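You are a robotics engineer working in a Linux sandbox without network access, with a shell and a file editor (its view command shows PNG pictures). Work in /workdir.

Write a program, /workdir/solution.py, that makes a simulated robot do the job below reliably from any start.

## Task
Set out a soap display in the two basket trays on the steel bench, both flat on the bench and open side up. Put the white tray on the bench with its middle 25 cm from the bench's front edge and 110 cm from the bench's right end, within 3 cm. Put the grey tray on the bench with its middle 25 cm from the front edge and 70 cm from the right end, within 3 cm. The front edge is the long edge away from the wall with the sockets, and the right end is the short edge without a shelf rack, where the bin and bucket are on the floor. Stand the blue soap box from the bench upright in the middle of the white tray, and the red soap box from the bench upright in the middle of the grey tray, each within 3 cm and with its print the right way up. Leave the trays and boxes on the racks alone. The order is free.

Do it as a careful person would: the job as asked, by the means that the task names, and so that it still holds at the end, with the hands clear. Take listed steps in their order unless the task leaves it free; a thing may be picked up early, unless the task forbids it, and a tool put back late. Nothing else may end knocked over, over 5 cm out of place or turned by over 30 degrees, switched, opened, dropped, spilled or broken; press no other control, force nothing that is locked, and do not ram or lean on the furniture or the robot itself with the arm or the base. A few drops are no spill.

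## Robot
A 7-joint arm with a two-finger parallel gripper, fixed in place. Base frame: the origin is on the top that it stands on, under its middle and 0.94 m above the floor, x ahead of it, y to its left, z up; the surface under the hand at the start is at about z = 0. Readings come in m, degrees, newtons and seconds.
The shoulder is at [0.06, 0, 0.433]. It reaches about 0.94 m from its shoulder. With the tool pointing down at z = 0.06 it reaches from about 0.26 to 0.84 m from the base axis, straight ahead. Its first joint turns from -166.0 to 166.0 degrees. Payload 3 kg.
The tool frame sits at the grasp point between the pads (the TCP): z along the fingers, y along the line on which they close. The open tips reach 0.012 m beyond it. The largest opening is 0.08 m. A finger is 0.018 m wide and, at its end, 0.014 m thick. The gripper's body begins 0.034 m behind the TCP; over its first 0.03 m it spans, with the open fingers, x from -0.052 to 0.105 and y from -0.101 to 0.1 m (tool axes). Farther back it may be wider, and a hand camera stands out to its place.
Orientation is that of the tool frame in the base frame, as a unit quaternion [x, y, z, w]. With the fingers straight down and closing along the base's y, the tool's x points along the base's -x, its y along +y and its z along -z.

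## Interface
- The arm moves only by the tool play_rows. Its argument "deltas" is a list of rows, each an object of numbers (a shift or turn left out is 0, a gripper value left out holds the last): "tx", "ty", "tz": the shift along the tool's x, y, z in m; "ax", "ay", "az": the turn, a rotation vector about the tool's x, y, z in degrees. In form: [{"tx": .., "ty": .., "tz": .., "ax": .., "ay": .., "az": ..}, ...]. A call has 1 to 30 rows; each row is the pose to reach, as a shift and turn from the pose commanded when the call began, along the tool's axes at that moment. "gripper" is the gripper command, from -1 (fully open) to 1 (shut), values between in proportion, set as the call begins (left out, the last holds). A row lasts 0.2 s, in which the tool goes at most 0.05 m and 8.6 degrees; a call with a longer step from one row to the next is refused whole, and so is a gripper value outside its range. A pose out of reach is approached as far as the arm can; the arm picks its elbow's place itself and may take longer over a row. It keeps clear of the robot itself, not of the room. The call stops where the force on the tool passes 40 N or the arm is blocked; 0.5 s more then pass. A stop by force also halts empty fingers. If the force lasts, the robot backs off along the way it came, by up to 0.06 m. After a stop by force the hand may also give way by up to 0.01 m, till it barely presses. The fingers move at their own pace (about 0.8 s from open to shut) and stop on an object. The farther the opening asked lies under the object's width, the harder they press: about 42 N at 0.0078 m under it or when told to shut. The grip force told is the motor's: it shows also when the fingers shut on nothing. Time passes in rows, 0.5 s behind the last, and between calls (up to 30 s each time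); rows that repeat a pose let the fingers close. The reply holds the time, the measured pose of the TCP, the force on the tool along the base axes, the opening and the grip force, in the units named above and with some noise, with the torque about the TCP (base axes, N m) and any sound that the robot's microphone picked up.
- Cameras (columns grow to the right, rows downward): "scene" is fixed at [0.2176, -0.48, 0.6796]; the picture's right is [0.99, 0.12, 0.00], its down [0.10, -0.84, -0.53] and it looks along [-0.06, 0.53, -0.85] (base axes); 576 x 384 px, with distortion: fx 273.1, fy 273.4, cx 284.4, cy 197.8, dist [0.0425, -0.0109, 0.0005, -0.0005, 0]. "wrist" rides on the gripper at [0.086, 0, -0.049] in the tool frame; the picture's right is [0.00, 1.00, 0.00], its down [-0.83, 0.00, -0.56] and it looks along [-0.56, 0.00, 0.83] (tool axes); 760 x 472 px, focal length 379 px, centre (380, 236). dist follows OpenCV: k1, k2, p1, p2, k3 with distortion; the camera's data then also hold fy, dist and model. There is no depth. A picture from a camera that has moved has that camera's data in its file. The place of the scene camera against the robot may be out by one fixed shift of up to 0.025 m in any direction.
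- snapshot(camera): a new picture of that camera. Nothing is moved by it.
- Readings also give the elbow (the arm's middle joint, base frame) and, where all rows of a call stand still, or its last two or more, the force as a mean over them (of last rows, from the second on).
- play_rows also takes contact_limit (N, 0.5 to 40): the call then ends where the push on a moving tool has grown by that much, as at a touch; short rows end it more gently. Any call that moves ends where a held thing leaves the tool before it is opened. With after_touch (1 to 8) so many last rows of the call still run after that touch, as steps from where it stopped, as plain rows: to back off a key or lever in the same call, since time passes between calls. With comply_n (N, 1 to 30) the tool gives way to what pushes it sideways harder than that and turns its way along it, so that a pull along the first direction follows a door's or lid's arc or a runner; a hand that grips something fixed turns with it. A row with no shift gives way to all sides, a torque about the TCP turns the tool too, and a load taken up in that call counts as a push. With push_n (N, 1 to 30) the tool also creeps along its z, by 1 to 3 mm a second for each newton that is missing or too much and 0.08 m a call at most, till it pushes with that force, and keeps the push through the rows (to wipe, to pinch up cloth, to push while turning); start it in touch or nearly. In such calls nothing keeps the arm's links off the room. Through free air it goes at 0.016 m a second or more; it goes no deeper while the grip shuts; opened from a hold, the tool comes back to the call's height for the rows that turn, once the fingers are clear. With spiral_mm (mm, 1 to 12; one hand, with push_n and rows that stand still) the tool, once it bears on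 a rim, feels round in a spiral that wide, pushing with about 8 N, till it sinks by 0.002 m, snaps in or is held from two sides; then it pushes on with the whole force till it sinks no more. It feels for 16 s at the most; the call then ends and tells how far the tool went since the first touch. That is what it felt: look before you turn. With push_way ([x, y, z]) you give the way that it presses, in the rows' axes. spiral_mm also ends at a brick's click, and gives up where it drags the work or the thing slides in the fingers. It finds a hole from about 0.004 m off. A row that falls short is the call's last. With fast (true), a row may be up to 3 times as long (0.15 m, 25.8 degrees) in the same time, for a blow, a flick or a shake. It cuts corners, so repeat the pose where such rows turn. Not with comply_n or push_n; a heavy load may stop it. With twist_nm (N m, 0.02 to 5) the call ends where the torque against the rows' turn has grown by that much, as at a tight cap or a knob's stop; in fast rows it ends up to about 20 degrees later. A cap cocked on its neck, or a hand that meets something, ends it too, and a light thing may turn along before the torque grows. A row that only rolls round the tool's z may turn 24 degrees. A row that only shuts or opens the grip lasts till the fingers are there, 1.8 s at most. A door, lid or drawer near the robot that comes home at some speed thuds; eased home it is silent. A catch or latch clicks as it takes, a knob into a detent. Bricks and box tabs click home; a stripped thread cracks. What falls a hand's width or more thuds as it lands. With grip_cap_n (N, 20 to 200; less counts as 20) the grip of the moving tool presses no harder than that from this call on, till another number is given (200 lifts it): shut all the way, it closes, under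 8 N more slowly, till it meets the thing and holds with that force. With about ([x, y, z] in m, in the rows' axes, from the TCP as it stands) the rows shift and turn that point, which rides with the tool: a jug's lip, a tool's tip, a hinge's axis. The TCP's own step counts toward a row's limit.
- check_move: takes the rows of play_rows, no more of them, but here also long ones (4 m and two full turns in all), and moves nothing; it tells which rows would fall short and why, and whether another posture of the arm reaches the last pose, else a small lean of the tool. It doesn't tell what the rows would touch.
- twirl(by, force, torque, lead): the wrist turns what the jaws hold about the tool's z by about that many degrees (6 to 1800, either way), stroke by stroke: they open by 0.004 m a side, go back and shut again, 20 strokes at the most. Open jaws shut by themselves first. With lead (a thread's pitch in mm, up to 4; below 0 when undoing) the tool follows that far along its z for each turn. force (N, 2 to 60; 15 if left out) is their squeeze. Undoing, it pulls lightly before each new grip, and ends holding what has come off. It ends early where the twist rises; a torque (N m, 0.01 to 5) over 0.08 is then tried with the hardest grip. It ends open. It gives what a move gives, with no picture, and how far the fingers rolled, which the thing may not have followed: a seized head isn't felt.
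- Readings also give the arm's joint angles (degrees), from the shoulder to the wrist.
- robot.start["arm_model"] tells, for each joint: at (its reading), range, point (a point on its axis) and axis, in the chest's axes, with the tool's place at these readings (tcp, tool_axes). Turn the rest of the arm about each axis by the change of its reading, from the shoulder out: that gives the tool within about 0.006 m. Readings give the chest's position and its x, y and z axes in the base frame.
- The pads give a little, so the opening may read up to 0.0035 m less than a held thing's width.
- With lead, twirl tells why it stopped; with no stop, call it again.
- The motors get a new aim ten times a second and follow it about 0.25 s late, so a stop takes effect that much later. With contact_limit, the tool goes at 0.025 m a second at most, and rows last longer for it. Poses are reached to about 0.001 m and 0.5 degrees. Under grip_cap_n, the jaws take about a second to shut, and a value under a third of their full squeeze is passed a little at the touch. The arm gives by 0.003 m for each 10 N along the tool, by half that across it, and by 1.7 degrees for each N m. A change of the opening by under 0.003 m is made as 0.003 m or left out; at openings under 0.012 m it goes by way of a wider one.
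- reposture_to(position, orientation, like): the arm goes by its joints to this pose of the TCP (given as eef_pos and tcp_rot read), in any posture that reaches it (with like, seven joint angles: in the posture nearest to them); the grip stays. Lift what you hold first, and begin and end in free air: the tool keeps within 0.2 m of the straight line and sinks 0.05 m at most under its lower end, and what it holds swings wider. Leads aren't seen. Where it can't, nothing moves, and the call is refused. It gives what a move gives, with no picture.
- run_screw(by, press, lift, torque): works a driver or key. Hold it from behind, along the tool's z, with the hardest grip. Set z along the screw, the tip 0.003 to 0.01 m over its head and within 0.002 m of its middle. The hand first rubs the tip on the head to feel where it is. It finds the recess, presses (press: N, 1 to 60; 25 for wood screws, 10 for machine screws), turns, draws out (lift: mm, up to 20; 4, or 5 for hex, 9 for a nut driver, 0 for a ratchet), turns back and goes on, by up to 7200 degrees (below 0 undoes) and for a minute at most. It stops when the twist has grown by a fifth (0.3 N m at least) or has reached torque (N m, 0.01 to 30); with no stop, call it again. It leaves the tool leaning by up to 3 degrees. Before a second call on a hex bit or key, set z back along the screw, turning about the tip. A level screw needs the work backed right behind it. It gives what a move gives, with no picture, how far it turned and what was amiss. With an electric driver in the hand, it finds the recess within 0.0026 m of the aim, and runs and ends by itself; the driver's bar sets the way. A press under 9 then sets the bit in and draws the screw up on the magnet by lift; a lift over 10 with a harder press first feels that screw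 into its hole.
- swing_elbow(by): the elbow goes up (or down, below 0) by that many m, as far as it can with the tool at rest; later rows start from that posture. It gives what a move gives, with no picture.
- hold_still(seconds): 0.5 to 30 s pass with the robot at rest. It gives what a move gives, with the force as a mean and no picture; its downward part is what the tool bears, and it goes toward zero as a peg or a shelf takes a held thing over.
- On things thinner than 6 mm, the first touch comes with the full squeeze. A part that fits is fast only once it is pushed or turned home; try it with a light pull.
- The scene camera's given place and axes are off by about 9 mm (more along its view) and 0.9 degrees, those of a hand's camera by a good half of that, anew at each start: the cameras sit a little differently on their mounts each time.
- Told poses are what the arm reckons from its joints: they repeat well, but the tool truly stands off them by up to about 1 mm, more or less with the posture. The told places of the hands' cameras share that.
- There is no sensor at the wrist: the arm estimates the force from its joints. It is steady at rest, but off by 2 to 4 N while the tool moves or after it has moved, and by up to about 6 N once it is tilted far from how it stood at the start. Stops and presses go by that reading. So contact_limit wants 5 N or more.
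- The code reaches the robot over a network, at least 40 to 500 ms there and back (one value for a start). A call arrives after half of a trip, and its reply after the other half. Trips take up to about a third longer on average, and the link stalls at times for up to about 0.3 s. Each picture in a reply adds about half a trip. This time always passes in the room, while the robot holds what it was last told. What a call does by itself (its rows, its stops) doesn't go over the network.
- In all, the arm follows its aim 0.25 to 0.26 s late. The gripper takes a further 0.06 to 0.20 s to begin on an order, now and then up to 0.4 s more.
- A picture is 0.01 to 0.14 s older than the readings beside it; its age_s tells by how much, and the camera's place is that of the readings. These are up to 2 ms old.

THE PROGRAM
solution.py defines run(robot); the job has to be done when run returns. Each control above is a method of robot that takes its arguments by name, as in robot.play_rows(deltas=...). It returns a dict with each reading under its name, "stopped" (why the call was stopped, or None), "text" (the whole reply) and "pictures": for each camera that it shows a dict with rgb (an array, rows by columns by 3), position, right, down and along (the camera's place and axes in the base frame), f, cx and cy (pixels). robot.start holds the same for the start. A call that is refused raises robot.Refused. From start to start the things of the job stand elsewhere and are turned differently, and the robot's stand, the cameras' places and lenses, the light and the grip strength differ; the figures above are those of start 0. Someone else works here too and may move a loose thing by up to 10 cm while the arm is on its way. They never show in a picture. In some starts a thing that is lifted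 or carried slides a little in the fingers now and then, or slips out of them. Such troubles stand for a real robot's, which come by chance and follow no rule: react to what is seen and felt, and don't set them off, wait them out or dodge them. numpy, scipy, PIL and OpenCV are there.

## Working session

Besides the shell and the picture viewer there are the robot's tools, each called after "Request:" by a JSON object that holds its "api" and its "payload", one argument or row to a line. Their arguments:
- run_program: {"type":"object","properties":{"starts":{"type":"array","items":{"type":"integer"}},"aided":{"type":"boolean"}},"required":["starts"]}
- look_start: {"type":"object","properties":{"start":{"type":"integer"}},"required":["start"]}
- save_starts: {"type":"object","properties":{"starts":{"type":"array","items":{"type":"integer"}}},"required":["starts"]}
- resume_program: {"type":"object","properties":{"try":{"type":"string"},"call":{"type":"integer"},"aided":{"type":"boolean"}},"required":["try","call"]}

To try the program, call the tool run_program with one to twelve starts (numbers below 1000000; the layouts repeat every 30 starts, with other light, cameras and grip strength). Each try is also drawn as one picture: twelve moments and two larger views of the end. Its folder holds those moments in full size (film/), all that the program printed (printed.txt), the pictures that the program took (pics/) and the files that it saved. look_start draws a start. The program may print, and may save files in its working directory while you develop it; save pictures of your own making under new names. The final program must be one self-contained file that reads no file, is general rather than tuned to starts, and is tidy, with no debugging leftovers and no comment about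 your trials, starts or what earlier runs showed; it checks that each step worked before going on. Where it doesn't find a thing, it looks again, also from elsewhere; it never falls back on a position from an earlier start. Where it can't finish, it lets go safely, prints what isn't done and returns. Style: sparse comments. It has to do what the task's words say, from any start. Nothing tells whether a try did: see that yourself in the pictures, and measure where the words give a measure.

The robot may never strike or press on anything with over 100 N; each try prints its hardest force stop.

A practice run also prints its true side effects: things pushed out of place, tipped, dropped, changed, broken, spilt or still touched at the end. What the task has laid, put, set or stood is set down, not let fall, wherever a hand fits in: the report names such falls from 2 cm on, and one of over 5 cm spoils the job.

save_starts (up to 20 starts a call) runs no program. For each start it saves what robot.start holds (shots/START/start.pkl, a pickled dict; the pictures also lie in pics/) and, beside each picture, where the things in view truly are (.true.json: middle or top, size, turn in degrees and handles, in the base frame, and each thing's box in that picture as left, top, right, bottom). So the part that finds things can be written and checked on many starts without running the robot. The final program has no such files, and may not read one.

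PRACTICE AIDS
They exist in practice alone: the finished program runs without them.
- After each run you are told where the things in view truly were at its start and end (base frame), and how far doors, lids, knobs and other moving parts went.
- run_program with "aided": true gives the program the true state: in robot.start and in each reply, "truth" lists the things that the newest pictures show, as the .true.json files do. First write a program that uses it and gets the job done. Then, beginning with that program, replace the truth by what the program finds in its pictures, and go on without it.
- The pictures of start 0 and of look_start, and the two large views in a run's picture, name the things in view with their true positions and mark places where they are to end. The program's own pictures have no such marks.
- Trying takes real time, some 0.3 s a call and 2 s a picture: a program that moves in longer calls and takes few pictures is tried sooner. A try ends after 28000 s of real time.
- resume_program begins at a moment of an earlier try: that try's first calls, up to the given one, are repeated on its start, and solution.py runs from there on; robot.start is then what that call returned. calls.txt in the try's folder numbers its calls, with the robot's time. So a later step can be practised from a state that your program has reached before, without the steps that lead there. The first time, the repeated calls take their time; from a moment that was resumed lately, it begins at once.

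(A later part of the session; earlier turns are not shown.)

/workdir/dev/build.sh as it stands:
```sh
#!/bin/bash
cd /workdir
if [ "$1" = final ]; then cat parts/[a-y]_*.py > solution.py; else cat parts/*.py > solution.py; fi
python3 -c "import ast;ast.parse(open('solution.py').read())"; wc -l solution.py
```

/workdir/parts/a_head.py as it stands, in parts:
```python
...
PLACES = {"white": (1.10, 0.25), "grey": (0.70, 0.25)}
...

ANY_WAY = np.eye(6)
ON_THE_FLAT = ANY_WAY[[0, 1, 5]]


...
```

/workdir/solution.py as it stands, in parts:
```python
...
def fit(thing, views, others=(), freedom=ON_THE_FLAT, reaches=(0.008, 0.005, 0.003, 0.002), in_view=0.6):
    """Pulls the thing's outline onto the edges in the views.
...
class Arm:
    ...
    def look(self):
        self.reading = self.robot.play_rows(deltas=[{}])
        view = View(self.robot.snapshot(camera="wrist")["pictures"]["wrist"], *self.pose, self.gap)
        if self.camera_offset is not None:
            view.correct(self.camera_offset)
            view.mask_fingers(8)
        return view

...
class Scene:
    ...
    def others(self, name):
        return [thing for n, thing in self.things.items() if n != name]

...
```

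```bash
cd /workdir; cat parts/e_plan.py
```

```text
# ---------------------------------------------------------------- grips

def hand_points(opening):
    """Points of the fingers, the hand's body, the camera and the wrist in the tool frame, each with its padding."""
    fingers = [(x, side * (opening / 2 + share * thickness), z, 0.0) for side in (-1, 1) for x in (-0.009, 0.009)
               for z, thickness in ((0.012, 0.014), (0.0, 0.016), (-0.012, 0.02), (-0.024, 0.025)) for share in (0, 1)]
    outline = [(x, y) for x in (-0.026, 0.026) for y in np.linspace(-0.096, 0.096, 13)]
    outline += [(x, y) for x in (-0.047, 0.048, 0.066, 0.083, 0.1) for y in (-0.02, 0.0, 0.02)]
    body = [(x, y, z, 0.005) for x, y in outline for z in (-0.039, -0.058, -0.078)]
    wrist = [(*(radius * turn("z", angle)[:2, 0]), z, 0.015) for angle in range(0, 360, 30)
             for radius, z in ((0.04, -0.11), (0.04, -0.15), (0.09, -0.21))]
    return np.array(fingers + body + wrist)


PADDING = hand_points(0.0)[:, 3]


@dataclass
class Grips:
    """Hand poses in a thing's own frame, the best first. Depth is how far the TCP goes past its top."""
    p: np.ndarray
    R: np.ndarray
    opening: np.ndarray
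    depth: np.ndarray
    cost: np.ndarray
    points: np.ndarray

    @classmethod
    def listed(cls, grips):
        """From rows of (p, R, opening, depth, cost, the opening that there must be room for)."""
        p, R, opening, depth, cost, room = map(np.array, zip(*sorted(grips, key=lambda g: g[4])))
        hands = {width: hand_points(width)[:, :3] for width in set(room)}
        return cls(p, R, opening, depth, cost, np.array([hands[w] for w in room]) @ R.transpose(0, 2, 1) + p[:, None])

    def __getitem__(self, which):
        return Grips(*(values[which] for values in vars(self).values()))

    def __len__(self):
        return self.cost.size

    def on(self, thing):
        return thing.world(self.p), thing.R @ self.R


def rim_grips():
    """Pinches of a tray's rim; the long sides are best."""
    grips = []
    for side, flip in itertools.product((0, 180), (0, 180)):
        around = turn("z", side)
        grips += [(around @ [x, TRAY_HALF[1] - 0.006, RIM_Z - 0.009], around @ tool_axes(flip),
                   0.04, 0.009, 3 * abs(x), 0.04) for x in (0.0, -0.05, 0.05, -0.09, 0.09, -0.115, 0.115)]
        grips += [(around @ [TRAY_HALF[0], 0, HANDLE_Z - 0.011], around @ turn("y", lean) @ tool_axes(90 + flip),
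                   0.04, 0.011, 1.0 + lean / 50, 0.04) for lean in (0, 18)]
        corner = np.r_[TRAY_HALF - TRAY_CORNER + (TRAY_CORNER - 0.006) / np.sqrt(2), RIM_Z - 0.009]
        grips += [(around @ (corner * [end, 1, 1]), around @ tool_axes(flip - 45 * end), 0.04, 0.009, 1.5, 0.04) for end in (-1, 1)]
    return Grips.listed(grips)


def box_grips():
    """Grips across a box's thickness or height: over a face, or over an edge so that it can be tipped."""
    grips = []
    axes = np.vstack([np.eye(3), -np.eye(3)])
    for across, normal in itertools.product(axes[[1, 2, 4, 5]], axes):
        if across @ normal:
            continue
        along = np.cross(across, normal)
        half = np.abs(along) @ BOX_HALF
        ways_in = [(tilt, offset, abs(tilt) / 8 + 40 * abs(offset)) for tilt in range(-24, 25, 6)
                   for offset in (0.0, -0.04, 0.04) if abs(offset) < half - 0.02]
        ways_in += [(tilt, -np.sign(tilt) * half, 5 + abs(abs(tilt) - 45) / 18) for tilt in (-36, 36, 45)]
        narrow = 0.068 if across[1] else 0.08
        fits = [(opening, depth, shallow + 1.5 * (opening == narrow), opening) for opening in sorted({0.08, narrow})
                for depth, shallow in ((0.026, 0), (0.018, 0.3), (0.01, 1), (0.002, 2))]
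        # Last resorts beside a tray's wall: the very tips only, or a tip that brushes the wall.
        fits += [(narrow, -0.004, 5.5, narrow), (narrow, 0.002, 8, narrow - 0.014)]
        for (tilt, offset, cost), (opening, depth, extra, room) in itertools.product(ways_in, fits):
            z = np.sin(np.radians(tilt)) * along - np.cos(np.radians(tilt)) * normal
            p = normal * BOX_HALF + offset * along + depth * (z if abs(tilt) > 30 else -normal)
            if abs(tilt) < 30 or depth > 0.015:
                grips.append((p, np.column_stack([np.cross(across, z), across, z]), opening, depth, cost + extra, room))
    grips = Grips.listed(grips)
    return grips[(rounded_distance(grips.points, BOX_HALF, 0.0) - PADDING)[:, PADDING > 0].min(axis=1) > 0.002]


RIM_GRIPS, BOX_GRIPS = rim_grips(), box_grips()


# ---------------------------------------------------------------- planning

def stand_distance(points):
    return rounded_distance(points[..., :2] - STAND_MIDDLE, STAND_HALF, 0.0)


def aim(bench, name):
    """A tray's place, moved off the robot's stand if it would touch that."""
    goal = bench.goal(name)
    missing = np.clip(0.006 - stand_distance(goal.world(RIM_POINTS)).min(), 0, 0.016)
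    return goal.placed(goal.p + [missing, 0, 0], goal.yaw)


@dataclass
class Scene:
    """The trays and boxes by colour. `failed` lists hand poses that did not work; a foreseen scene needs `slack`."""
    bench: Bench
    things: dict
    failed: list
    slack: float = 0.0

    def others(self, name):
        return [thing for n, thing in self.things.items() if n != name]

    def carried_by(self, name):
        return [n for n in TRAY_OF if name in PLACES and self.things[name].distance(self.things[n].p) < -0.02]

    def moved(self, name, place, slack=0.0):
        old, things = self.things[name], {**self.things, name: place}
        for n in self.carried_by(name):
            things[n] = replace(things[n], p=place.world(old.local(things[n].p)), R=place.R @ old.R.T @ things[n].R)
        return replace(self, things=things, slack=max(slack, self.slack))

    def tray_placed(self, name, within):
        tray, goal = self.things[name], aim(self.bench, name)
        return flat_distance(tray.p, goal.p) < within and abs(wrap(tray.yaw - goal.yaw, 180)) < 400 * within

    def box_placed(self, name, within):
        return self.things[name].upright and flat_distance(self.things[name].p, self.things[TRAY_OF[name]].p) < within

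    def gaps(self, name, points):
        """How far each point keeps from everything but the named thing and the bench top."""
        z = points[..., 2]
        return np.min([np.maximum(stand_distance(points), z - STAND_TOP),
                       np.maximum(BACK_ROW_Y - self.bench.local(points)[..., 1], z - BACK_ROW_Z)]
                      + [thing.gap(points) for thing in self.others(name)], axis=0)

    def box_room(self, name, box):
        return float(self.gaps(name, box.world(EDGE_POINTS[::2])).min())

    def tray_room(self, name, tray):
        """How much room a tray has toward each thing that it must not run into."""
        rim, riding = tray.world(RIM_POINTS[::2]), self.carried_by(name)
        gaps = [self.things[n].distance(rim).min() for n in PLACES if n != name]
        gaps += [tray.distance(self.things[n].world(EDGE_POINTS[::4])).min() for n in TRAY_OF if n not in riding]
        return np.array(gaps + [stand_distance(rim).min() + 0.008])

    def reachable(self, grips, thing):
        grips = grips[grips.R[:, :, 2] @ thing.R[2] < -0.57]
        p, R = grips.on(thing)
        good = in_reach(p, R, self.slack) & in_reach(p - 0.07 * R[..., 2], R)
        for failed_p, failed_R in self.failed:
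            good &= (np.linalg.norm(p - failed_p, axis=1) > 0.015) | (np.sum(R * failed_R, axis=(1, 2)) < 2.98)
        return grips[good]

    def clear(self, grips, name):
        margin = (0.007 if name in PLACES else 0.003) + 0.4 * self.slack
        for part in (PADDING == 0, PADDING > 0):
            points = self.things[name].world(grips.points[:, part])
            grips = grips[(np.minimum(self.gaps(name, points), points[..., 2]) - PADDING[part] > margin).all(axis=1)]
        return grips

    def lasting(self, grips, name, path):
        """The grips that stay in reach and clear of everything while the thing goes along the path."""
        for place in path:
            grips = grips and self.reachable(grips, place)
        for place in path:
            grips = grips and self.moved(name, place).clear(grips, name)
        return grips


@dataclass
class Step:
    """Take the named thing with this grip and bring it along the path, from where it is to where it is to be."""
    name: str
    grip: Grips
    path: list
    cost: float


def carry_paths(scene, name, target):
    """A box's ways to the target: low down but for a hop over what is in between, or level all the way."""
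    box = scene.things[name]
    low = [place.resting(0.02) for place in box.way_to(target, 0.02, 10)]
    rooms = np.array([scene.box_room(name, place) for place in low])
    needed = np.clip(rooms[0], 0.002, 0.012)
    if rooms.min() >= needed:
        yield [box] + low + [target]
    tight = np.flatnonzero(rooms < 0.03)
    for height in (0.05, HANDLE_Z + 0.02, 0.15):
        high = [place.resting(height) for place in low]
        if all(scene.box_room(name, place) >= needed for place in high):
            if tight.size:
                up, down = max(tight[0] - 1, 0), min(tight[-1] + 1, len(low) - 1)
                yield [box] + low[:up + 1] + high[up:down + 1] + low[down:] + [target]
            yield [box, low[0]] + high + [low[-1], target]
            return


def plan_carry(scene, name, targets, limit):
    """The cheapest way, if any is under the limit, to set a box down at one of the (target, extra cost) pairs."""
    box, best = scene.things[name], None
    at_box = scene.lasting(BOX_GRIPS[BOX_GRIPS.cost < limit], name, [box])
    for target, extra in targets if at_box else ():
        grips = scene.lasting(at_box[at_box.cost + extra < limit], name, [target])
        if grips and scene.bench.local(target.world(EDGE_POINTS))[:, 1].min() > 0.02 and scene.box_room(name, target) > 0.008:
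            for path in carry_paths(scene, name, target):
                if lasting := scene.lasting(grips, name, path[1:-1]):
                    limit = lasting.cost[0] + extra
                    best = Step(name, lasting[0], path, limit)
                    break
    return best


def plan_box(scene, name, limit):
    """A box's next step: to its tray's middle if it is upright, else a quarter turn on the way to that."""
    box, tray = scene.things[name], scene.things[TRAY_OF[name]]
    if box.upright:
        targets = [(box.placed(tray.p, box.yaw + wrap(yaw - box.yaw, 180)), extra)
                   for yaw, extra in ((tray.yaw, 0), (azimuth(tray.p), 3), (box.yaw, 4))]
    else:
        axis = "z" if abs(box.R[2, 1]) > 0.7 else "y"
        targets = [(replace(box, R=turn("z", yaw) @ box.R @ turn(axis, way)), abs(yaw) / 90)
                   for yaw in sorted(range(-165, 180, 15), key=abs) for way in (-90, 90)]
        targets = [(target, extra) for target, extra in targets if target.upright or abs(target.R[2, 0]) > 0.7]
    return plan_carry(scene, name, [(target.resting(TRAY_FLOOR_Z), extra) for target, extra in targets], limit)


def plan_slide(scene, name, target, limit):
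    """A straight slide of a tray to the target, held by its rim; None if something is in the way."""
    tray = scene.things[name]
    path = tray.way_to(tray.placed(target.p, tray.yaw + wrap(target.yaw - tray.yaw, 180)), 0.03, 6)
    needed = np.minimum(0.012, scene.tray_room(name, tray) - 0.002)
    if any((scene.tray_room(name, place) < needed).any() for place in path[:0:-1]):
        return None
    extra = 1 + 3 * flat_distance(tray.p, target.p)
    grips = scene.lasting(RIM_GRIPS[RIM_GRIPS.cost + extra < limit], name, path)
    if not grips:
        return None
    grip = grips[np.argmin(grips.cost + 0.5 * scene.bench.local(tray.world(grips.p))[:, 1])]
    return Step(name, grip, path, grip.cost + extra)


def plan_trays(scene, limit):
    """The first of the slides that bring the trays to their places, in the order that is easiest."""
    best = None
    for order in itertools.permutations(n for n in PLACES if not scene.tray_placed(n, 0.01)):
        state, steps = scene, []
        for name in order:
            if step := plan_slide(state, name, aim(scene.bench, name), limit):
                steps.append(step)
                state = state.moved(name, step.path[-1])
        if steps and len(steps) == len(order) and sum(s.cost for s in steps) < limit:
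            limit = sum(s.cost for s in steps)
            best = replace(steps[0], cost=limit)
    return best


def spare_places(scene):
    """(least cost, name, place) to put a thing for a while, on the stretch of bench that the trays take up anyway."""
    bench, places = scene.bench, []
    covered = np.vstack([bench.local(t.world(RIM_POINTS)) for n in PLACES for t in (bench.goal(n), scene.things[n])])
    low, high = covered.min(axis=0) - [0.04, 0.005, 1], [covered[:, 0].max() + 0.04, BACK_ROW_Y, 1]
    shifts = (0.0, -0.03, 0.02, 0.04, -0.06, 0.06, -0.09, 0.09, -0.13, 0.13, -0.18, 0.18)
    for name in PLACES:
        tray = scene.things[name]
        for place in [aim(bench, name)] + [tray.placed(tray.p + bench.R @ [dx, dy, 0], yaw)
                                           for dx, dy, yaw in itertools.product(shifts, shifts, (bench.yaw, tray.yaw))]:
            rim = bench.local(place.world(RIM_POINTS[::4]))
            if (rim > low).all() and (rim < high).all() and (scene.tray_room(name, place) > 0.012).all():
                places.append((1 + 3 * flat_distance(place.p, tray.p), name, place))
    rests = [scene.things[n].world([x, 0, 0]) for n in PLACES for x in (0.0, -0.04, 0.04)]
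    rests += [bench.goal(n).world([x, y, 0]) for n in PLACES for x in (-0.15, -0.05, 0.05, 0.15) for y in (-0.14, -0.06, 0.04)]
    for name in (n for n in TRAY_OF if not scene.box_placed(n, 0.014)):
        box = scene.things[name]
        for rest, yaw in itertools.product(rests, range(0, 180, 30)):
            place = box.placed(rest, box.yaw + wrap(bench.yaw + yaw - box.yaw, 180)).resting(TRAY_FLOOR_Z)
            if scene.box_room(name, place) > 0.02:
                places.append((2.5 + 3 * flat_distance(rest, box.p) + abs(wrap(place.yaw - box.yaw)) / 300, name, place))
    return sorted(places, key=lambda entry: entry[0])


def plan_move(scene, least, name, place, limit):
    if name in PLACES:
        return plan_slide(scene, name, place, limit)
    return plan_carry(scene, name, [(place, least)], limit)


def after_one_move(scene, plan, limit=np.inf):
    """The move that makes room for the plan at the least cost in all."""
    best = None
    for least, name, place in spare_places(scene):
        if least >= limit:
            break
        if ((then := plan(scene.moved(name, place, 0.005), limit=limit - least))
                and (step := plan_move(scene, least, name, place, limit - then.cost))):
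            limit = step.cost + then.cost
            best = step
    return best


def after_two_moves(scene, plan):
    steps = [step for entry in spare_places(scene) if (step := plan_move(scene, *entry, np.inf))]
    for name in scene.things:
        own = [step for step in steps if step.name == name]
        for step in own[::1 + len(own) // 8]:
            if after_one_move(scene.moved(name, step.path[-1], 0.005), plan):
                return step
    return None


def next_step(scene, waiting):
    """What to do next, given the boxes that are yet to be stood in their trays."""
    waiting = sorted(waiting, key=lambda n: (scene.things[n].upright, flat_distance(scene.things[TRAY_OF[n]].p, SHOULDER)))
    plans = [(partial(plan_box, name=n), scene.things[n].upright) for n in waiting] or [(plan_trays, False)]
    for plan, choosy in plans:
        step = plan(scene, limit=np.inf)
        if step is None or (choosy and step.cost > 1.5):
            step = after_one_move(scene, plan, step.cost - 0.3 if step else np.inf) or step
        if step:
            return step
    return next(filter(None, (after_two_moves(scene, plan) for plan, _ in plans)), None)
```

```bash
cd /workdir; cat parts/f_job.py
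```

```text
# ---------------------------------------------------------------- the job

class Job:
    def __init__(self, robot):
        self.arm = Arm(robot)
        self.bench = None
        self.scene = None
        self.set_down = set()
        self.failed = []
        self.doubted = np.zeros(3)

    def view_of(self, target, bearing, back, z):
        """A picture of the target from `back` metres off, looking `bearing` degrees to the left of straight out."""
        way = turn("z", azimuth(target) + bearing)[:, 0]
        angle = azimuth(target - back * way)
        radius = np.clip(flat_distance(target - back * way, SHOULDER), 0.35, 0.62 if z > 0.4 else 0.68)
        toward = target - around_shoulder(angle, radius, 0) + 0.09 * way
        roll = np.clip(wrap(heading(toward + 0.1 * way) - angle), -100, 100)
        ahead = toward @ turn("z", angle + roll)[:, 0]
        return self.arm.look_from(angle, radius, z, roll, np.clip(heading([z + 0.05, ahead]) - 27, -28, 25))

    def recalibrate(self, views, things=()):
        known = self.arm.camera_offset
        self.arm.camera_offset = calibrate(views, things, np.zeros(6) if known is None else known)
        for view in views:
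            view.mask_fingers(10)

    def survey_front(self):
        sweeps = (((40, 0.36, 0.58, 0, -14), (20, 0.42, 0.50, 55, -18), (0, 0.45, 0.60, 0, -10),
                   (-20, 0.42, 0.50, -55, -18), (-40, 0.36, 0.58, 0, -14)),
                  ((-45, 0.45, 0.55, -25, -5), (-10, 0.55, 0.50, 40, -10), (10, 0.55, 0.50, -40, -10),
                   (45, 0.45, 0.55, 25, -5)))
        views = []
        for sweep in sweeps:
            order = 1 if azimuth(self.arm.pose[0]) * sweep[0][0] > 0 else -1
            views += [self.arm.look_from(*pose) for pose in sweep[::order]]
            self.recalibrate(views)
            if front := find_front(views):
                return front, views
        raise Trouble("the bench's front edge was not found")

    def survey_end(self, front, views):
        """Looks for the right end close by and far off; first where the front edge suggests that it is."""
        right = front.yaw
        near = ((right + 108, 0.40, 0.55, -70, -12), (right + 98, 0.36, 0.50, -15, -25), (right + 115, 0.42, 0.60, -95, -5))
        far = ((right + 15, 0.62, 0.55, 0, 15), (right + 4, 0.60, 0.48, 15, 20), (right + 22, 0.58, 0.62, -20, 10))
        groups = [[(wrap(angle), *rest) for angle, *rest in group if abs(wrap(angle)) < 125] for group in (near, far)]
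        ahead = front.span[1] - front.local(SHOULDER)[0] > 0.5
        for group in groups[::-1] if ahead else groups:
            for count, pose in enumerate(group, 1):
                views.append(self.arm.look_from(*pose))
                if count >= 2 and (bench := find_right_end(front, views)):
                    return bench
        raise Trouble("the bench's right end was not found")

    def survey(self):
        front, views = self.survey_front()
        self.bench = self.survey_end(front, views)
        middle = self.work_area()
        views += [self.view_of(middle.p, bearing, 0.05, 0.52) for bearing in (80, -80)]
        views += self.overviews(0)
        self.recalibrate(views)
        self.bench = fit(self.bench, views)
        self.look_round(views[-4:])
        self.recalibrate(views, [self.bench, *self.scene.things.values()])
        front = fit(Edge(self.bench.p, self.bench.R, span=self.bench.span), views)
        self.bench = find_right_end(front, views) or fit(self.bench, views)
        self.look_round(views[-4:])

    def work_area(self):
        return Body(np.mean([self.bench.goal(c).p for c in PLACES], axis=0) + self.bench.R @ [0, 0.05, 0], self.bench.R)

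    def overviews(self, variant):
        """One picture over each tray's place; each variant looks from elsewhere, so that glare falls elsewhere."""
        bearing, back, z = ((0, 0.14, 0.52), (-60, 0.14, 0.56), (45, 0.22, 0.46))[variant]
        places = [self.bench.goal(c).p + self.bench.R @ [0, 0.03, 0] for c in PLACES]
        places.sort(key=lambda p: flat_distance(p, self.arm.pose[0]))
        return [self.view_of(p, bearing, back, z) for p in places]

    def look_round(self, views=None):
        """Finds both trays and both boxes afresh, looking again from elsewhere if one is missing."""
        area, self.scene = self.work_area(), None
        views = views or self.overviews(0)
        for variant in (1, 2, None):
            trays = find_trays(views, area, (0.45, 0.25))[:2]
            boxes = {n: find_box(views, n, painted_spots(views, n, area, (0.6, 0.32)), trays) for n in TRAY_OF}
            boxes = {n: box for n, box in boxes.items() if box and box.quality > (0.56 if variant else 0.42)}
            if len(trays) == 2 and len(boxes) == 2:
                break
            if variant is None:
                missing = [f"the {n} box" for n in TRAY_OF if n not in boxes] + ["a tray"] * (len(trays) < 2)
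                raise Trouble("could not find " + " and ".join(missing))
            views = views[-2:] + self.overviews(variant)
        trays = sorted((fit(t, views, boxes.values()) for t in trays), key=lambda t: -whiteness(t, views))
        boxes = {n: self.with_its_top(box, views, trays) for n, box in boxes.items()}
        self.scene = Scene(self.bench, {"white": trays[0], "grey": trays[1], **boxes}, self.failed)

    def with_its_top(self, box, views, trays):
        """Tells a box's printed top from its plain bottom, from close by where that is in doubt."""
        if abs(box.R[2, 1]) > 0.7 or (box.upright and print_on(box, 1, views, trays) > PRINTED):
            return box
        across = heading(box.R[:, 2]) - azimuth(box.p)
        bearings = (-90, 0, 90) if box.upright else (across, across + 180)
        views = [self.view_of(at_height(box.p, 0), bearing, 0.16 if box.upright else 0.21, 0.32) for bearing in bearings]
        top, bottom = (print_on(box, side, views, trays) for side in (1, -1))
        if top and bottom:
            right = top > bottom
        else:
            right = top > PRINTED if top else bottom < PRINTED
        return box if right else replace(box, R=box.R @ turn("x", 180))

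    def close_in(self, step):
        """Hovers by the grip and takes a close look. False if the thing is no longer there."""
        thing = step.path[0]
        p, R = step.grip.on(thing)
        back = max(step.grip.depth + 0.031, (p[2] - 0.106) / R[2, 2])
        if not self.arm.travel(p - back * R[:, 2], R, gripper=gripper_value(step.grip.opening)):
            self.failed.append((p, R))
            return False
        seen = fit(thing, [self.arm.look()], self.scene.others(step.name), in_view=0.06 if step.name in PLACES else 0.5)
        if seen.quality > 0.55 and np.linalg.norm(step.grip.on(seen)[0] - p) < 0.01:
            self.scene.things[step.name] = seen
            return True
        found_there_again = np.linalg.norm(self.doubted - thing.p) < 0.006
        self.doubted = thing.p
        return found_there_again

    def holding(self, step):
        width = 0.006 if step.name in PLACES else 2 * np.abs(step.grip.R[:, 1]) @ BOX_HALF
        return max(0.001, width - 0.006) < self.arm.gap < width + (0.01 if step.name in PLACES else 0.003)

    def take(self, step):
        """Feels its way to the grip and shuts the fingers. Gives the grip as it turned out, or None."""
        thing = self.scene.things[step.name]
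        p, R = step.grip.on(thing)
        stages = [self.arm.pose] + [(p - d * R[:, 2], R) for d in (step.grip.depth + 0.018, step.grip.depth + 0.007, 0)]
        self.arm.follow([pose for a, b, pace in zip(stages, stages[1:], (0.005, 0.002, 0.005))
                         for pose in straight(a, b, pace)], contact_limit=8)
        short = float((p - self.arm.pose[0]) @ R[:, 2])
        if short < max(0.005, step.grip.depth - 0.008):
            self.arm.grip(0.0)
            if self.holding(step):
                return replace(step.grip, p=step.grip.p - short * step.grip.R[:, 2])
        self.failed.append((p, R))
        return None

    def let_go(self, opening):
        self.arm.grip(opening)
        p, R = self.arm.pose
        self.arm.line(p - 0.065 * R[:, 2], step=0.015)

    def carry(self, step, poses):
        return (self.arm.follow(through([self.arm.pose] + poses, 0.02)) and self.holding(step)
                and np.linalg.norm(self.arm.pose[0] - poses[-1][0]) < 0.015)

    def lower(self, step, poses):
        """Takes the box down along the poses till it bears. False if it was lost, or rests on something high."""
        standing = poses[-1][0][2]
        self.arm.follow(through([self.arm.pose] + poses[:-1], 0.005), contact_limit=8)
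        for limit in (6, 9):
            if self.holding(step) and self.arm.pose[0][2] > standing + 0.005:
                self.arm.line(at_height(self.arm.pose[0], standing - 0.012), step=0.003, contact_limit=limit)
        return self.holding(step) and self.arm.pose[0][2] < standing + 0.035

    def move_box(self, step):
        start = step.path[0]
        shift = np.r_[self.scene.things[step.name].p - start.p, 0, 0, 0]
        path = [place.nudged(shift) if flat_distance(place.p, start.p) < 0.001 else place for place in step.path]
        descent = len(path) - np.argmax([round(place.bottom, 3) for place in path[::-1]])
        self.set_down.discard(step.name)
        if not (grip := self.take(step)):
            return
        poses = [grip.on(place) for place in path]
        if self.carry(step, poses[1:descent]) and self.lower(step, poses[descent:]):
            if start.upright:
                self.set_down.add(step.name)
        elif self.holding(step):
            self.failed.append(poses[-1])
            reached = 1 + np.argmin([np.linalg.norm(p - self.arm.pose[0]) for p, _ in poses[1:-1]])
            if not (self.carry(step, poses[reached:0:-1]) and self.lower(step, poses[:1])) and self.holding(step):
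                self.put_down()

    def put_down(self):
        self.arm.line(at_height(self.arm.pose[0], 0.03), step=0.004, contact_limit=8)

    def slide(self, step):
        if grip := self.take(step):
            path = self.scene.things[step.name].way_to(step.path[-1], 0.008, 1.5)
            if not self.arm.follow([grip.on(place) for place in path], contact_limit=20):
                self.failed.append(self.arm.pose)

    def waiting(self, within=0.014):
        return [n for n in TRAY_OF if n not in self.set_down or not self.scene.box_placed(n, within)]

    def work(self):
        self.survey()
        for _ in range(50):
            if not self.waiting() and all(self.scene.tray_placed(n, 0.01) for n in PLACES):
                return
            step = next_step(self.scene, self.waiting())
            if step is None and not self.failed:
                raise Trouble("no safe move is left")
            if step is None:
                self.failed.clear()
            elif self.close_in(step):
                (self.slide if step.name in PLACES else self.move_box)(step)
                self.let_go(step.grip.opening)
            self.look_round()

    def stand_clear(self):
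        """Sets down whatever is still held and takes the hand away."""
        if self.arm.reading["gripper_force"] > 10:
            if self.arm.gap > 0.03:
                self.put_down()
            self.let_go(min(0.08, self.arm.gap + 0.03))
        self.arm.withdraw()

    def left_undone(self):
        if self.scene is None:
            return ["the display is not set out, or could not be checked"]
        return ([f"the {n} tray is not in its place" for n in PLACES if not self.scene.tray_placed(n, 0.02)]
                + [f"the {n} box has not been stood in the middle of the {TRAY_OF[n]} tray" for n in self.waiting(0.026)])


def run(robot):
    job = Job(robot)
    try:
        job.work()
    except (Trouble, robot.Refused) as reason:
        print("Stopped:", reason)
    job.stand_clear()
    left = job.left_undone()
    print("Not done: " + "; ".join(left) if left else "Done: both trays are in place, each with its box upright in the middle.")
```

```bash
cd /workdir; cp -r parts /tmp/parts_v3; python3 - <<'E'
import re
def sub(f,a,b):
    s=open(f).read(); assert s.count(a)==1,(f,a,s.count(a)); open(f,'w').write(s.replace(a,b))
sub('parts/a_head.py','''ANY_WAY = np.eye(6)
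ON_THE_FLAT = ANY_WAY[[0, 1, 5]]
''','''ON_THE_FLAT = np.eye(6)[[0, 1, 5]]  # the freedoms of a thing that rests on the bench
''')
sub('parts/f_job.py','''        seen = fit(thing, [self.arm.look()], self.scene.others(step.name), in_view=0.06 if step.name in PLACES else 0.5)
''','''        # A stretch of rim tells only where it lies between the fingers.
        freedom, in_view = (np.r_[R[:2, 1], 0, 0, 0, 0][None], 0.06) if step.name in PLACES else (ON_THE_FLAT, 0.5)
        seen = fit(thing, [self.arm.look()], self.scene.others(step.name), freedom, in_view=in_view)
''')
sub('parts/f_job.py','''    except (Trouble, robot.Refused) as reason:
        print("Stopped:", reason)
''','''    except Exception as reason:  # whatever went wrong, the hand has to let go safely
        print(f"Stopped: {reason!r}")
''')
E
dev/build.sh final
python3 - <<'E'
import ast,re,collections
s=open('/workdir/solution.py').read()
t=ast.parse(s)
names=[]
for n in ast.walk(t):
    if isinstance(n,(ast.FunctionDef,ast.ClassDef)): names.append(n.name)
for n in t.body:
    if isinstance(n,ast.Assign):
        for x in ast.walk(n.targets[0]):
            if isinstance(x,ast.Name): names.append(x.id)
for n in set(names):
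    c=len(re.findall(r'\b'+n+r'\b',s))
    if c<2: print('unused',n)
for f in ast.walk(t):
    if isinstance(f,ast.FunctionDef):
        used={x.id for x in ast.walk(f) if isinstance(x,ast.Name) and isinstance(x.ctx,ast.Load)}
        for a in f.args.args:
            if a.arg not in used and a.arg!='self': print('param',f.name,a.arg)
        for x in ast.walk(f):
            if isinstance(x,ast.Name) and isinstance(x.ctx,ast.Store) and x.id not in used and x.id!='_': print('var',f.name,x.id)
print(max(len(l) for l in s.splitlines()))
E
cat parts/z_debug.py | head -100; cat dev/sc.py; ls runs | tail -5
```

```text
1317 solution.py
unused __getitem__
unused __len__
param outline eye
param outline eye
132


# ---- development logging
import pickle, time, traceback
_run = run


class Spy:
    def __init__(self, robot):
        self.robot, self.start, self.Refused = robot, robot.start, robot.Refused
        self.log, self.out, self.last, self.seen = [], open("out.txt", "w"), robot.start, {}
        self.calls = 0

    def pr(self, *a):
        print(*a, file=self.out, flush=True)

    def changes(self, r):
        ch = []
        for t in r.get("truth") or []:
            if t["name"] in ("soap box", "basket tray"):
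                k = (t["name"][:4], tuple(t["centre"]), t["yaw"], t["tilt"])
                if k not in self.seen:
                    ch.append(k)
                    self.seen[k] = 1
        return ch or ""

    def play_rows(self, **k):
        r = self.last = self.robot.play_rows(**k)
        self.calls += 1
        ch = self.changes(r)
        if len(k["deltas"]) > 1 or ch:
            self.pr(f"  #{self.calls}", r["clock"], len(k["deltas"]), {a: b for a, b in k.items() if a != "deltas"} or "",
                    r["eef_pos"], r["ft_force"], r["finger_gap"], "j3", round(r["joint angles"][2]), r.get("heard") or "", (r["stopped"] or "")[:70], ch)
        return r

    def reposture_to(self, **k):
        try:
            r = self.last = self.robot.reposture_to(**k)
        except self.Refused as e:
            self.pr("  REFUSED", str(e)[:200], np.round(k["position"], 3), np.round(k["like"]))
            raise
        self.calls += 1
        self.pr(f"  #{self.calls} hop", r["clock"], r["eef_pos"], np.round(r["joint angles"]).astype(int).tolist(), r["stopped"] or "", self.changes(r))
        return r

    def snapshot(self, **k):
        r = self.robot.snapshot(**k)
        self.calls += 1
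        tag = "/".join(f.name for f in traceback.extract_stack()[-6:-1] if f.name not in ("wrapped", "look", "run", "work"))
        self.log.append(dict(tag=tag, pic=r["pictures"][k["camera"]], truth=r.get("truth"), call=self.calls,
                             offset=self.job.arm.camera_offset,
                             reading={a: b for a, b in self.last.items() if a not in ("truth", "pictures", "text")}))
        self.pr(f"  #{self.calls} pic {len(self.log) - 1}", self.changes(r))
        return r


def run(robot):
    spy = Spy(robot)

    def brief(o):
        if isinstance(o, Step):
            p, R = o.grip.on(o.path[0])
            return (f"{o.name} cost {o.cost:.1f} grip {np.round(p, 3)} tilt {np.degrees(np.arccos(min(1, -R[2, 2]))):.0f} d{o.grip.depth} o{o.grip.opening} "
                    f"to {brief(o.path[-1])}" + (f" h{max(q.bottom for q in o.path):.2f}" if o.name in TRAY_OF else ""))
        if isinstance(o, Grips):
            return "ok"
        if isinstance(o, Body):
            return f"{np.round(o.p, 3)} {o.yaw:.1f} up{np.round(o.R[:, 2], 1) if o.R[2, 2] < 0.99 else ''} q{o.quality:.2f}"
        return str(o)[:100] if isinstance(o, (bool, np.bool_, type(None), str)) else ""

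    def trace(name):
        f = getattr(Job, name)

        def wrapped(self, *a, **k):
            spy.job = self
            t = time.process_time()
            if name == "close_in":
                spy.pr("STEP", brief(a[0]))
            r = f(self, *a, **k)
            spy.pr(name, brief(r), f"cpu {time.process_time() - t:.1f}")
            if name == "look_round":
                spy.pr("   scene", "; ".join(f"{c} {brief(b)}" for c, b in self.scene.things.items()))
            if name == "close_in":
                spy.pr("   seen", brief(self.scene.things[a[0].name]))
            if name == "survey":
                spy.pr("   bench", brief(self.bench), [np.round(self.bench.goal(c).p, 4) for c in PLACES], np.round(self.arm.camera_offset, 4))
            return r
        setattr(Job, name, wrapped)

    for name in ("work", "survey", "look_round", "close_in", "take", "carry", "lower"):
        trace(name)
    try:
        _run(spy)
    finally:
        for r in spy.log:
            r["pic"] = {**r["pic"], "rgb": cv2.imencode(".png", r["pic"]["rgb"])[1]}
        pickle.dump(spy.log, open("log.pkl", "wb"))
import sys,re,pickle,numpy as np
for d in sys.argv[1:]:
    txt=open(d+'/out.txt').read(); L=pickle.load(open(d+'/log.pkl','rb'))
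    F=[np.linalg.norm(eval(m)) for m in re.findall(r'\] (\[-?[\d.]+, -?[\d.]+, -?[\d.]+\]) [\d.]+ j3',txt)]
    n=lambda s:len(re.findall(s,txt))
    qs=[float(q) for l in txt.splitlines() if l.startswith('   scene') for q in re.findall(r'q([\d.]+)',l)]
    seen=[float(q) for q in re.findall(r'seen .* q([\d.]+)',txt)]
    ov=sum('overviews' in r['tag'] for r in L)//2-(n('look_round')-1)
    b=re.search(r'bench \[([^\]]*)\] (\S+)',txt); T=[t for r in L for t in (r['truth'] or []) if t['name'].startswith('stocking')]
    e=''
    if b and T:
        a=np.radians(T[0]['yaw']); R=np.array([[np.cos(a),-np.sin(a)],[np.sin(a),np.cos(a)]]); G=np.array([list(map(float,g.split(',')))[:2] for g in re.findall(r'array\(\[([^\]]*)\]',txt)[:2]])
        e=(((G-T[0]['top'][:2])@R-[[-0.25,-0.2],[0.15,-0.2]])*1000).round().astype(int).ravel().tolist()
    print(d[5:],'steps',n('STEP'),'ci-',n('close_in False'),'take-',n('take None'),'slip',n('left the too'),'low-',n('lower False'),'ref',n('REFUSED'),'xov',ov,'top',sum('with_its_top' in r['tag'] for r in L),f'F{max(F):.0f} q{min(qs):.2f} s{min(seen):.2f}','goalerr',e)
017_start28
017_start29
017_start31
017_start42
017_start50
```

```bash
cd /workdir; dev/build.sh
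```

```text
1414 solution.py
```

Request:
{"api": "run_program", "payload": {
  "starts": [7,28,3],
  "aided": true
}}

```text
start 7: the program ran to its end; ended at 220 s after 122 calls; force stops 0; side effects: none; picture: runs/018_start7/film.png
truly, at the start (base frame, m): basket tray middle [0.871, -0.292, 0.038], turned -170.0 degrees; stocking bench top top [0.623, -0.323, 0.0], turned 180.0 degrees; basket tray middle [0.409, -0.208, 0.038], turned 170.0 degrees; soap box middle [0.778, 0.102, 0.038], turned 180.0 degrees; tray top [0.871, -0.292, 0.003], turned -170.0 degrees; soap box middle [0.533, 0.069, 0.038], turned 180.0 degrees; grey tray top [0.409, -0.208, 0.003], turned 170.0 degrees; printer switch middle [0.355, -0.573, 0.08], turned to 8.0 degrees (shut 8.0, open -8.0); label printer middle [0.39, -0.603, 0.038], turned 180.0 degrees; printer lid middle [0.39, -0.673, 0.082], turned to -0.0 degrees (shut 0.0, open 100.0); price checker switch middle [0.628, -0.545, 0.06], turned to 8.0 degrees (shut 8.0, open -8.0); microfibre cloth middle [-0.031, -0.276, 0.018], its own corners [[0.088, -0.312, 0.004], [-0.059, -0.37, 0.003], [-0.102, -0.21, 0.003], [-0.008, -0.223, 0.032]], 33% lying open
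truly, at the end (base frame, m): basket tray middle [0.87, -0.127, 0.038], turned 178.0 degrees; stocking bench top top [0.623, -0.323, 0.0], turned 180.0 degrees; basket tray middle [0.474, -0.124, 0.038], turned 179.0 degrees; soap box middle [0.867, -0.13, 0.041], turned 178.0 degrees; tray top [0.87, -0.127, 0.003], turned 178.0 degrees; soap box middle [0.475, -0.128, 0.041], turned 179.0 degrees; grey tray top [0.474, -0.124, 0.003], turned 179.0 degrees
truly, parts that move: printer switch turns from 8 (shut) to -8 (open) degrees: 8 at the start, 8 to 8 on the way, 8 at the end; printer lid turns from 0 (shut) to 100 (open) degrees: -0 at the start, -0 to -0 on the way, -0 at the end; price checker switch turns from 8 (shut) to -8 (open) degrees: 8 at the start, 8 to 8 on the way, 8 at the end; top drawer unit drawer slides from 0 (shut) to 465 (open) mm: 0 at the start, 0 to 0 on the way, 0 at the end
Done: both trays are in place, each with its box upright in the middle.

start 28: the program ran to its end; ended at 251 s after 133 calls; force stops 0; side effects: none; picture: runs/018_start28/film.png
truly, at the start (base frame, m): basket tray middle [0.394, 0.147, 0.038], turned 10.0 degrees; stocking bench top top [0.627, 0.273, 0.0], turned 0.0 degrees; basket tray middle [0.858, 0.137, 0.038], turned -10.0 degrees; soap box middle [0.491, -0.136, 0.038], turned 0.0 degrees; tray top [0.394, 0.147, 0.003], turned 10.0 degrees; soap box middle [0.723, -0.11, 0.038], turned 0.0 degrees; grey tray top [0.858, 0.137, 0.003], turned -10.0 degrees
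truly, at the end (base frame, m): basket tray middle [0.371, 0.072, 0.038], turned 1.0 degrees; stocking bench top top [0.627, 0.273, 0.0], turned 0.0 degrees; basket tray middle [0.775, 0.074, 0.038], turned 0.0 degrees; soap box middle [0.373, 0.071, 0.041], turned 1.0 degrees; soap box middle [0.773, 0.074, 0.041], turned 0.0 degrees; grey tray top [0.775, 0.074, 0.003], turned 0.0 degrees
truly, parts that move: kitchen scale tare button slides from 0 (shut) to 2 (open) mm: -0 at the start, -0 to -0 on the way, -0 at the end
Done: both trays are in place, each with its box upright in the middle.

start 3: the program ran to its end; ended at 304 s after 139 calls; force stops 0; side effects: none; picture: runs/018_start3/film.png
truly, at the start (base frame, m): basket tray middle [0.353, 0.231, 0.038], turned 10.0 degrees; stocking bench top top [0.627, 0.273, 0.0], turned 0.0 degrees; basket tray middle [0.85, 0.22, 0.038], turned -10.0 degrees; soap box middle [0.428, -0.105, 0.038], turned 0.0 degrees; tray top [0.353, 0.231, 0.003], turned 10.0 degrees; soap box middle [0.681, -0.117, 0.038], turned 0.0 degrees; grey tray top [0.85, 0.22, 0.003], turned -10.0 degrees
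truly, at the end (base frame, m): basket tray middle [0.372, 0.074, 0.038], turned 0.0 degrees; stocking bench top top [0.627, 0.273, 0.0], turned 0.0 degrees; basket tray middle [0.778, 0.074, 0.038], turned -1.0 degrees; soap box middle [0.375, 0.073, 0.041], turned 1.0 degrees; soap box middle [0.774, 0.078, 0.041], turned 0.0 degrees
truly, parts that move: kitchen scale tare button slides from 0 (shut) to 2 (open) mm: -0 at the start, -0 to -0 on the way, -0 at the end; print key slides from 0 (shut) to 3 (open) mm: -0 at the start, -0 to -0 on the way, -0 at the end; printer switch turns from 8 (shut) to -8 (open) degrees: 8 at the start, 8 to 8 on the way, 8 at the end; price checker switch turns from 8 (shut) to -8 (open) degrees: 8 at the start, 8 to 8 on the way, 8 at the end
Done: both trays are in place, each with its box upright in the middle.
```

```bash
cd /workdir; python3 dev/sc.py runs/018_start*; dev/build.sh final; tail -15 solution.py; grep -nE "open\(|pickle|truth|import " solution.py
```

```text
018_start28 steps 6 ci- 1 take- 0 slip 0 low- 0 ref 0 xov 0 top 0 F5 q0.80 s0.83 goalerr [-5, -2, -5, -1]
018_start3 steps 6 ci- 0 take- 0 slip 0 low- 0 ref 0 xov 0 top 0 F5 q0.69 s0.59 goalerr [-2, -1, -2, -1]
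018_start7 steps 5 ci- 0 take- 0 slip 0 low- 0 ref 0 xov 0 top 0 F4 q0.79 s0.93 goalerr [-3, 0, -3, 0]
1317 solution.py
        if self.scene is None:
            return ["the display is not set out, or could not be checked"]
        return ([f"the {n} tray is not in its place" for n in PLACES if not self.scene.tray_placed(n, 0.02)]
                + [f"the {n} box has not been stood in the middle of the {TRAY_OF[n]} tray" for n in self.waiting(0.026)])


def run(robot):
    job = Job(robot)
    try:
        job.work()
    except Exception as reason:  # whatever went wrong, the hand has to let go safely
        print(f"Stopped: {reason!r}")
    job.stand_clear()
    left = job.left_undone()
    print("Not done: " + "; ".join(left) if left else "Done: both trays are in place, each with its box upright in the middle.")
2:import itertools
3:from dataclasses import dataclass, replace
4:from functools import partial
6:import cv2
7:import numpy as np
8:from scipy.optimize import least_squares
9:from scipy.spatial.transform import Rotation
```

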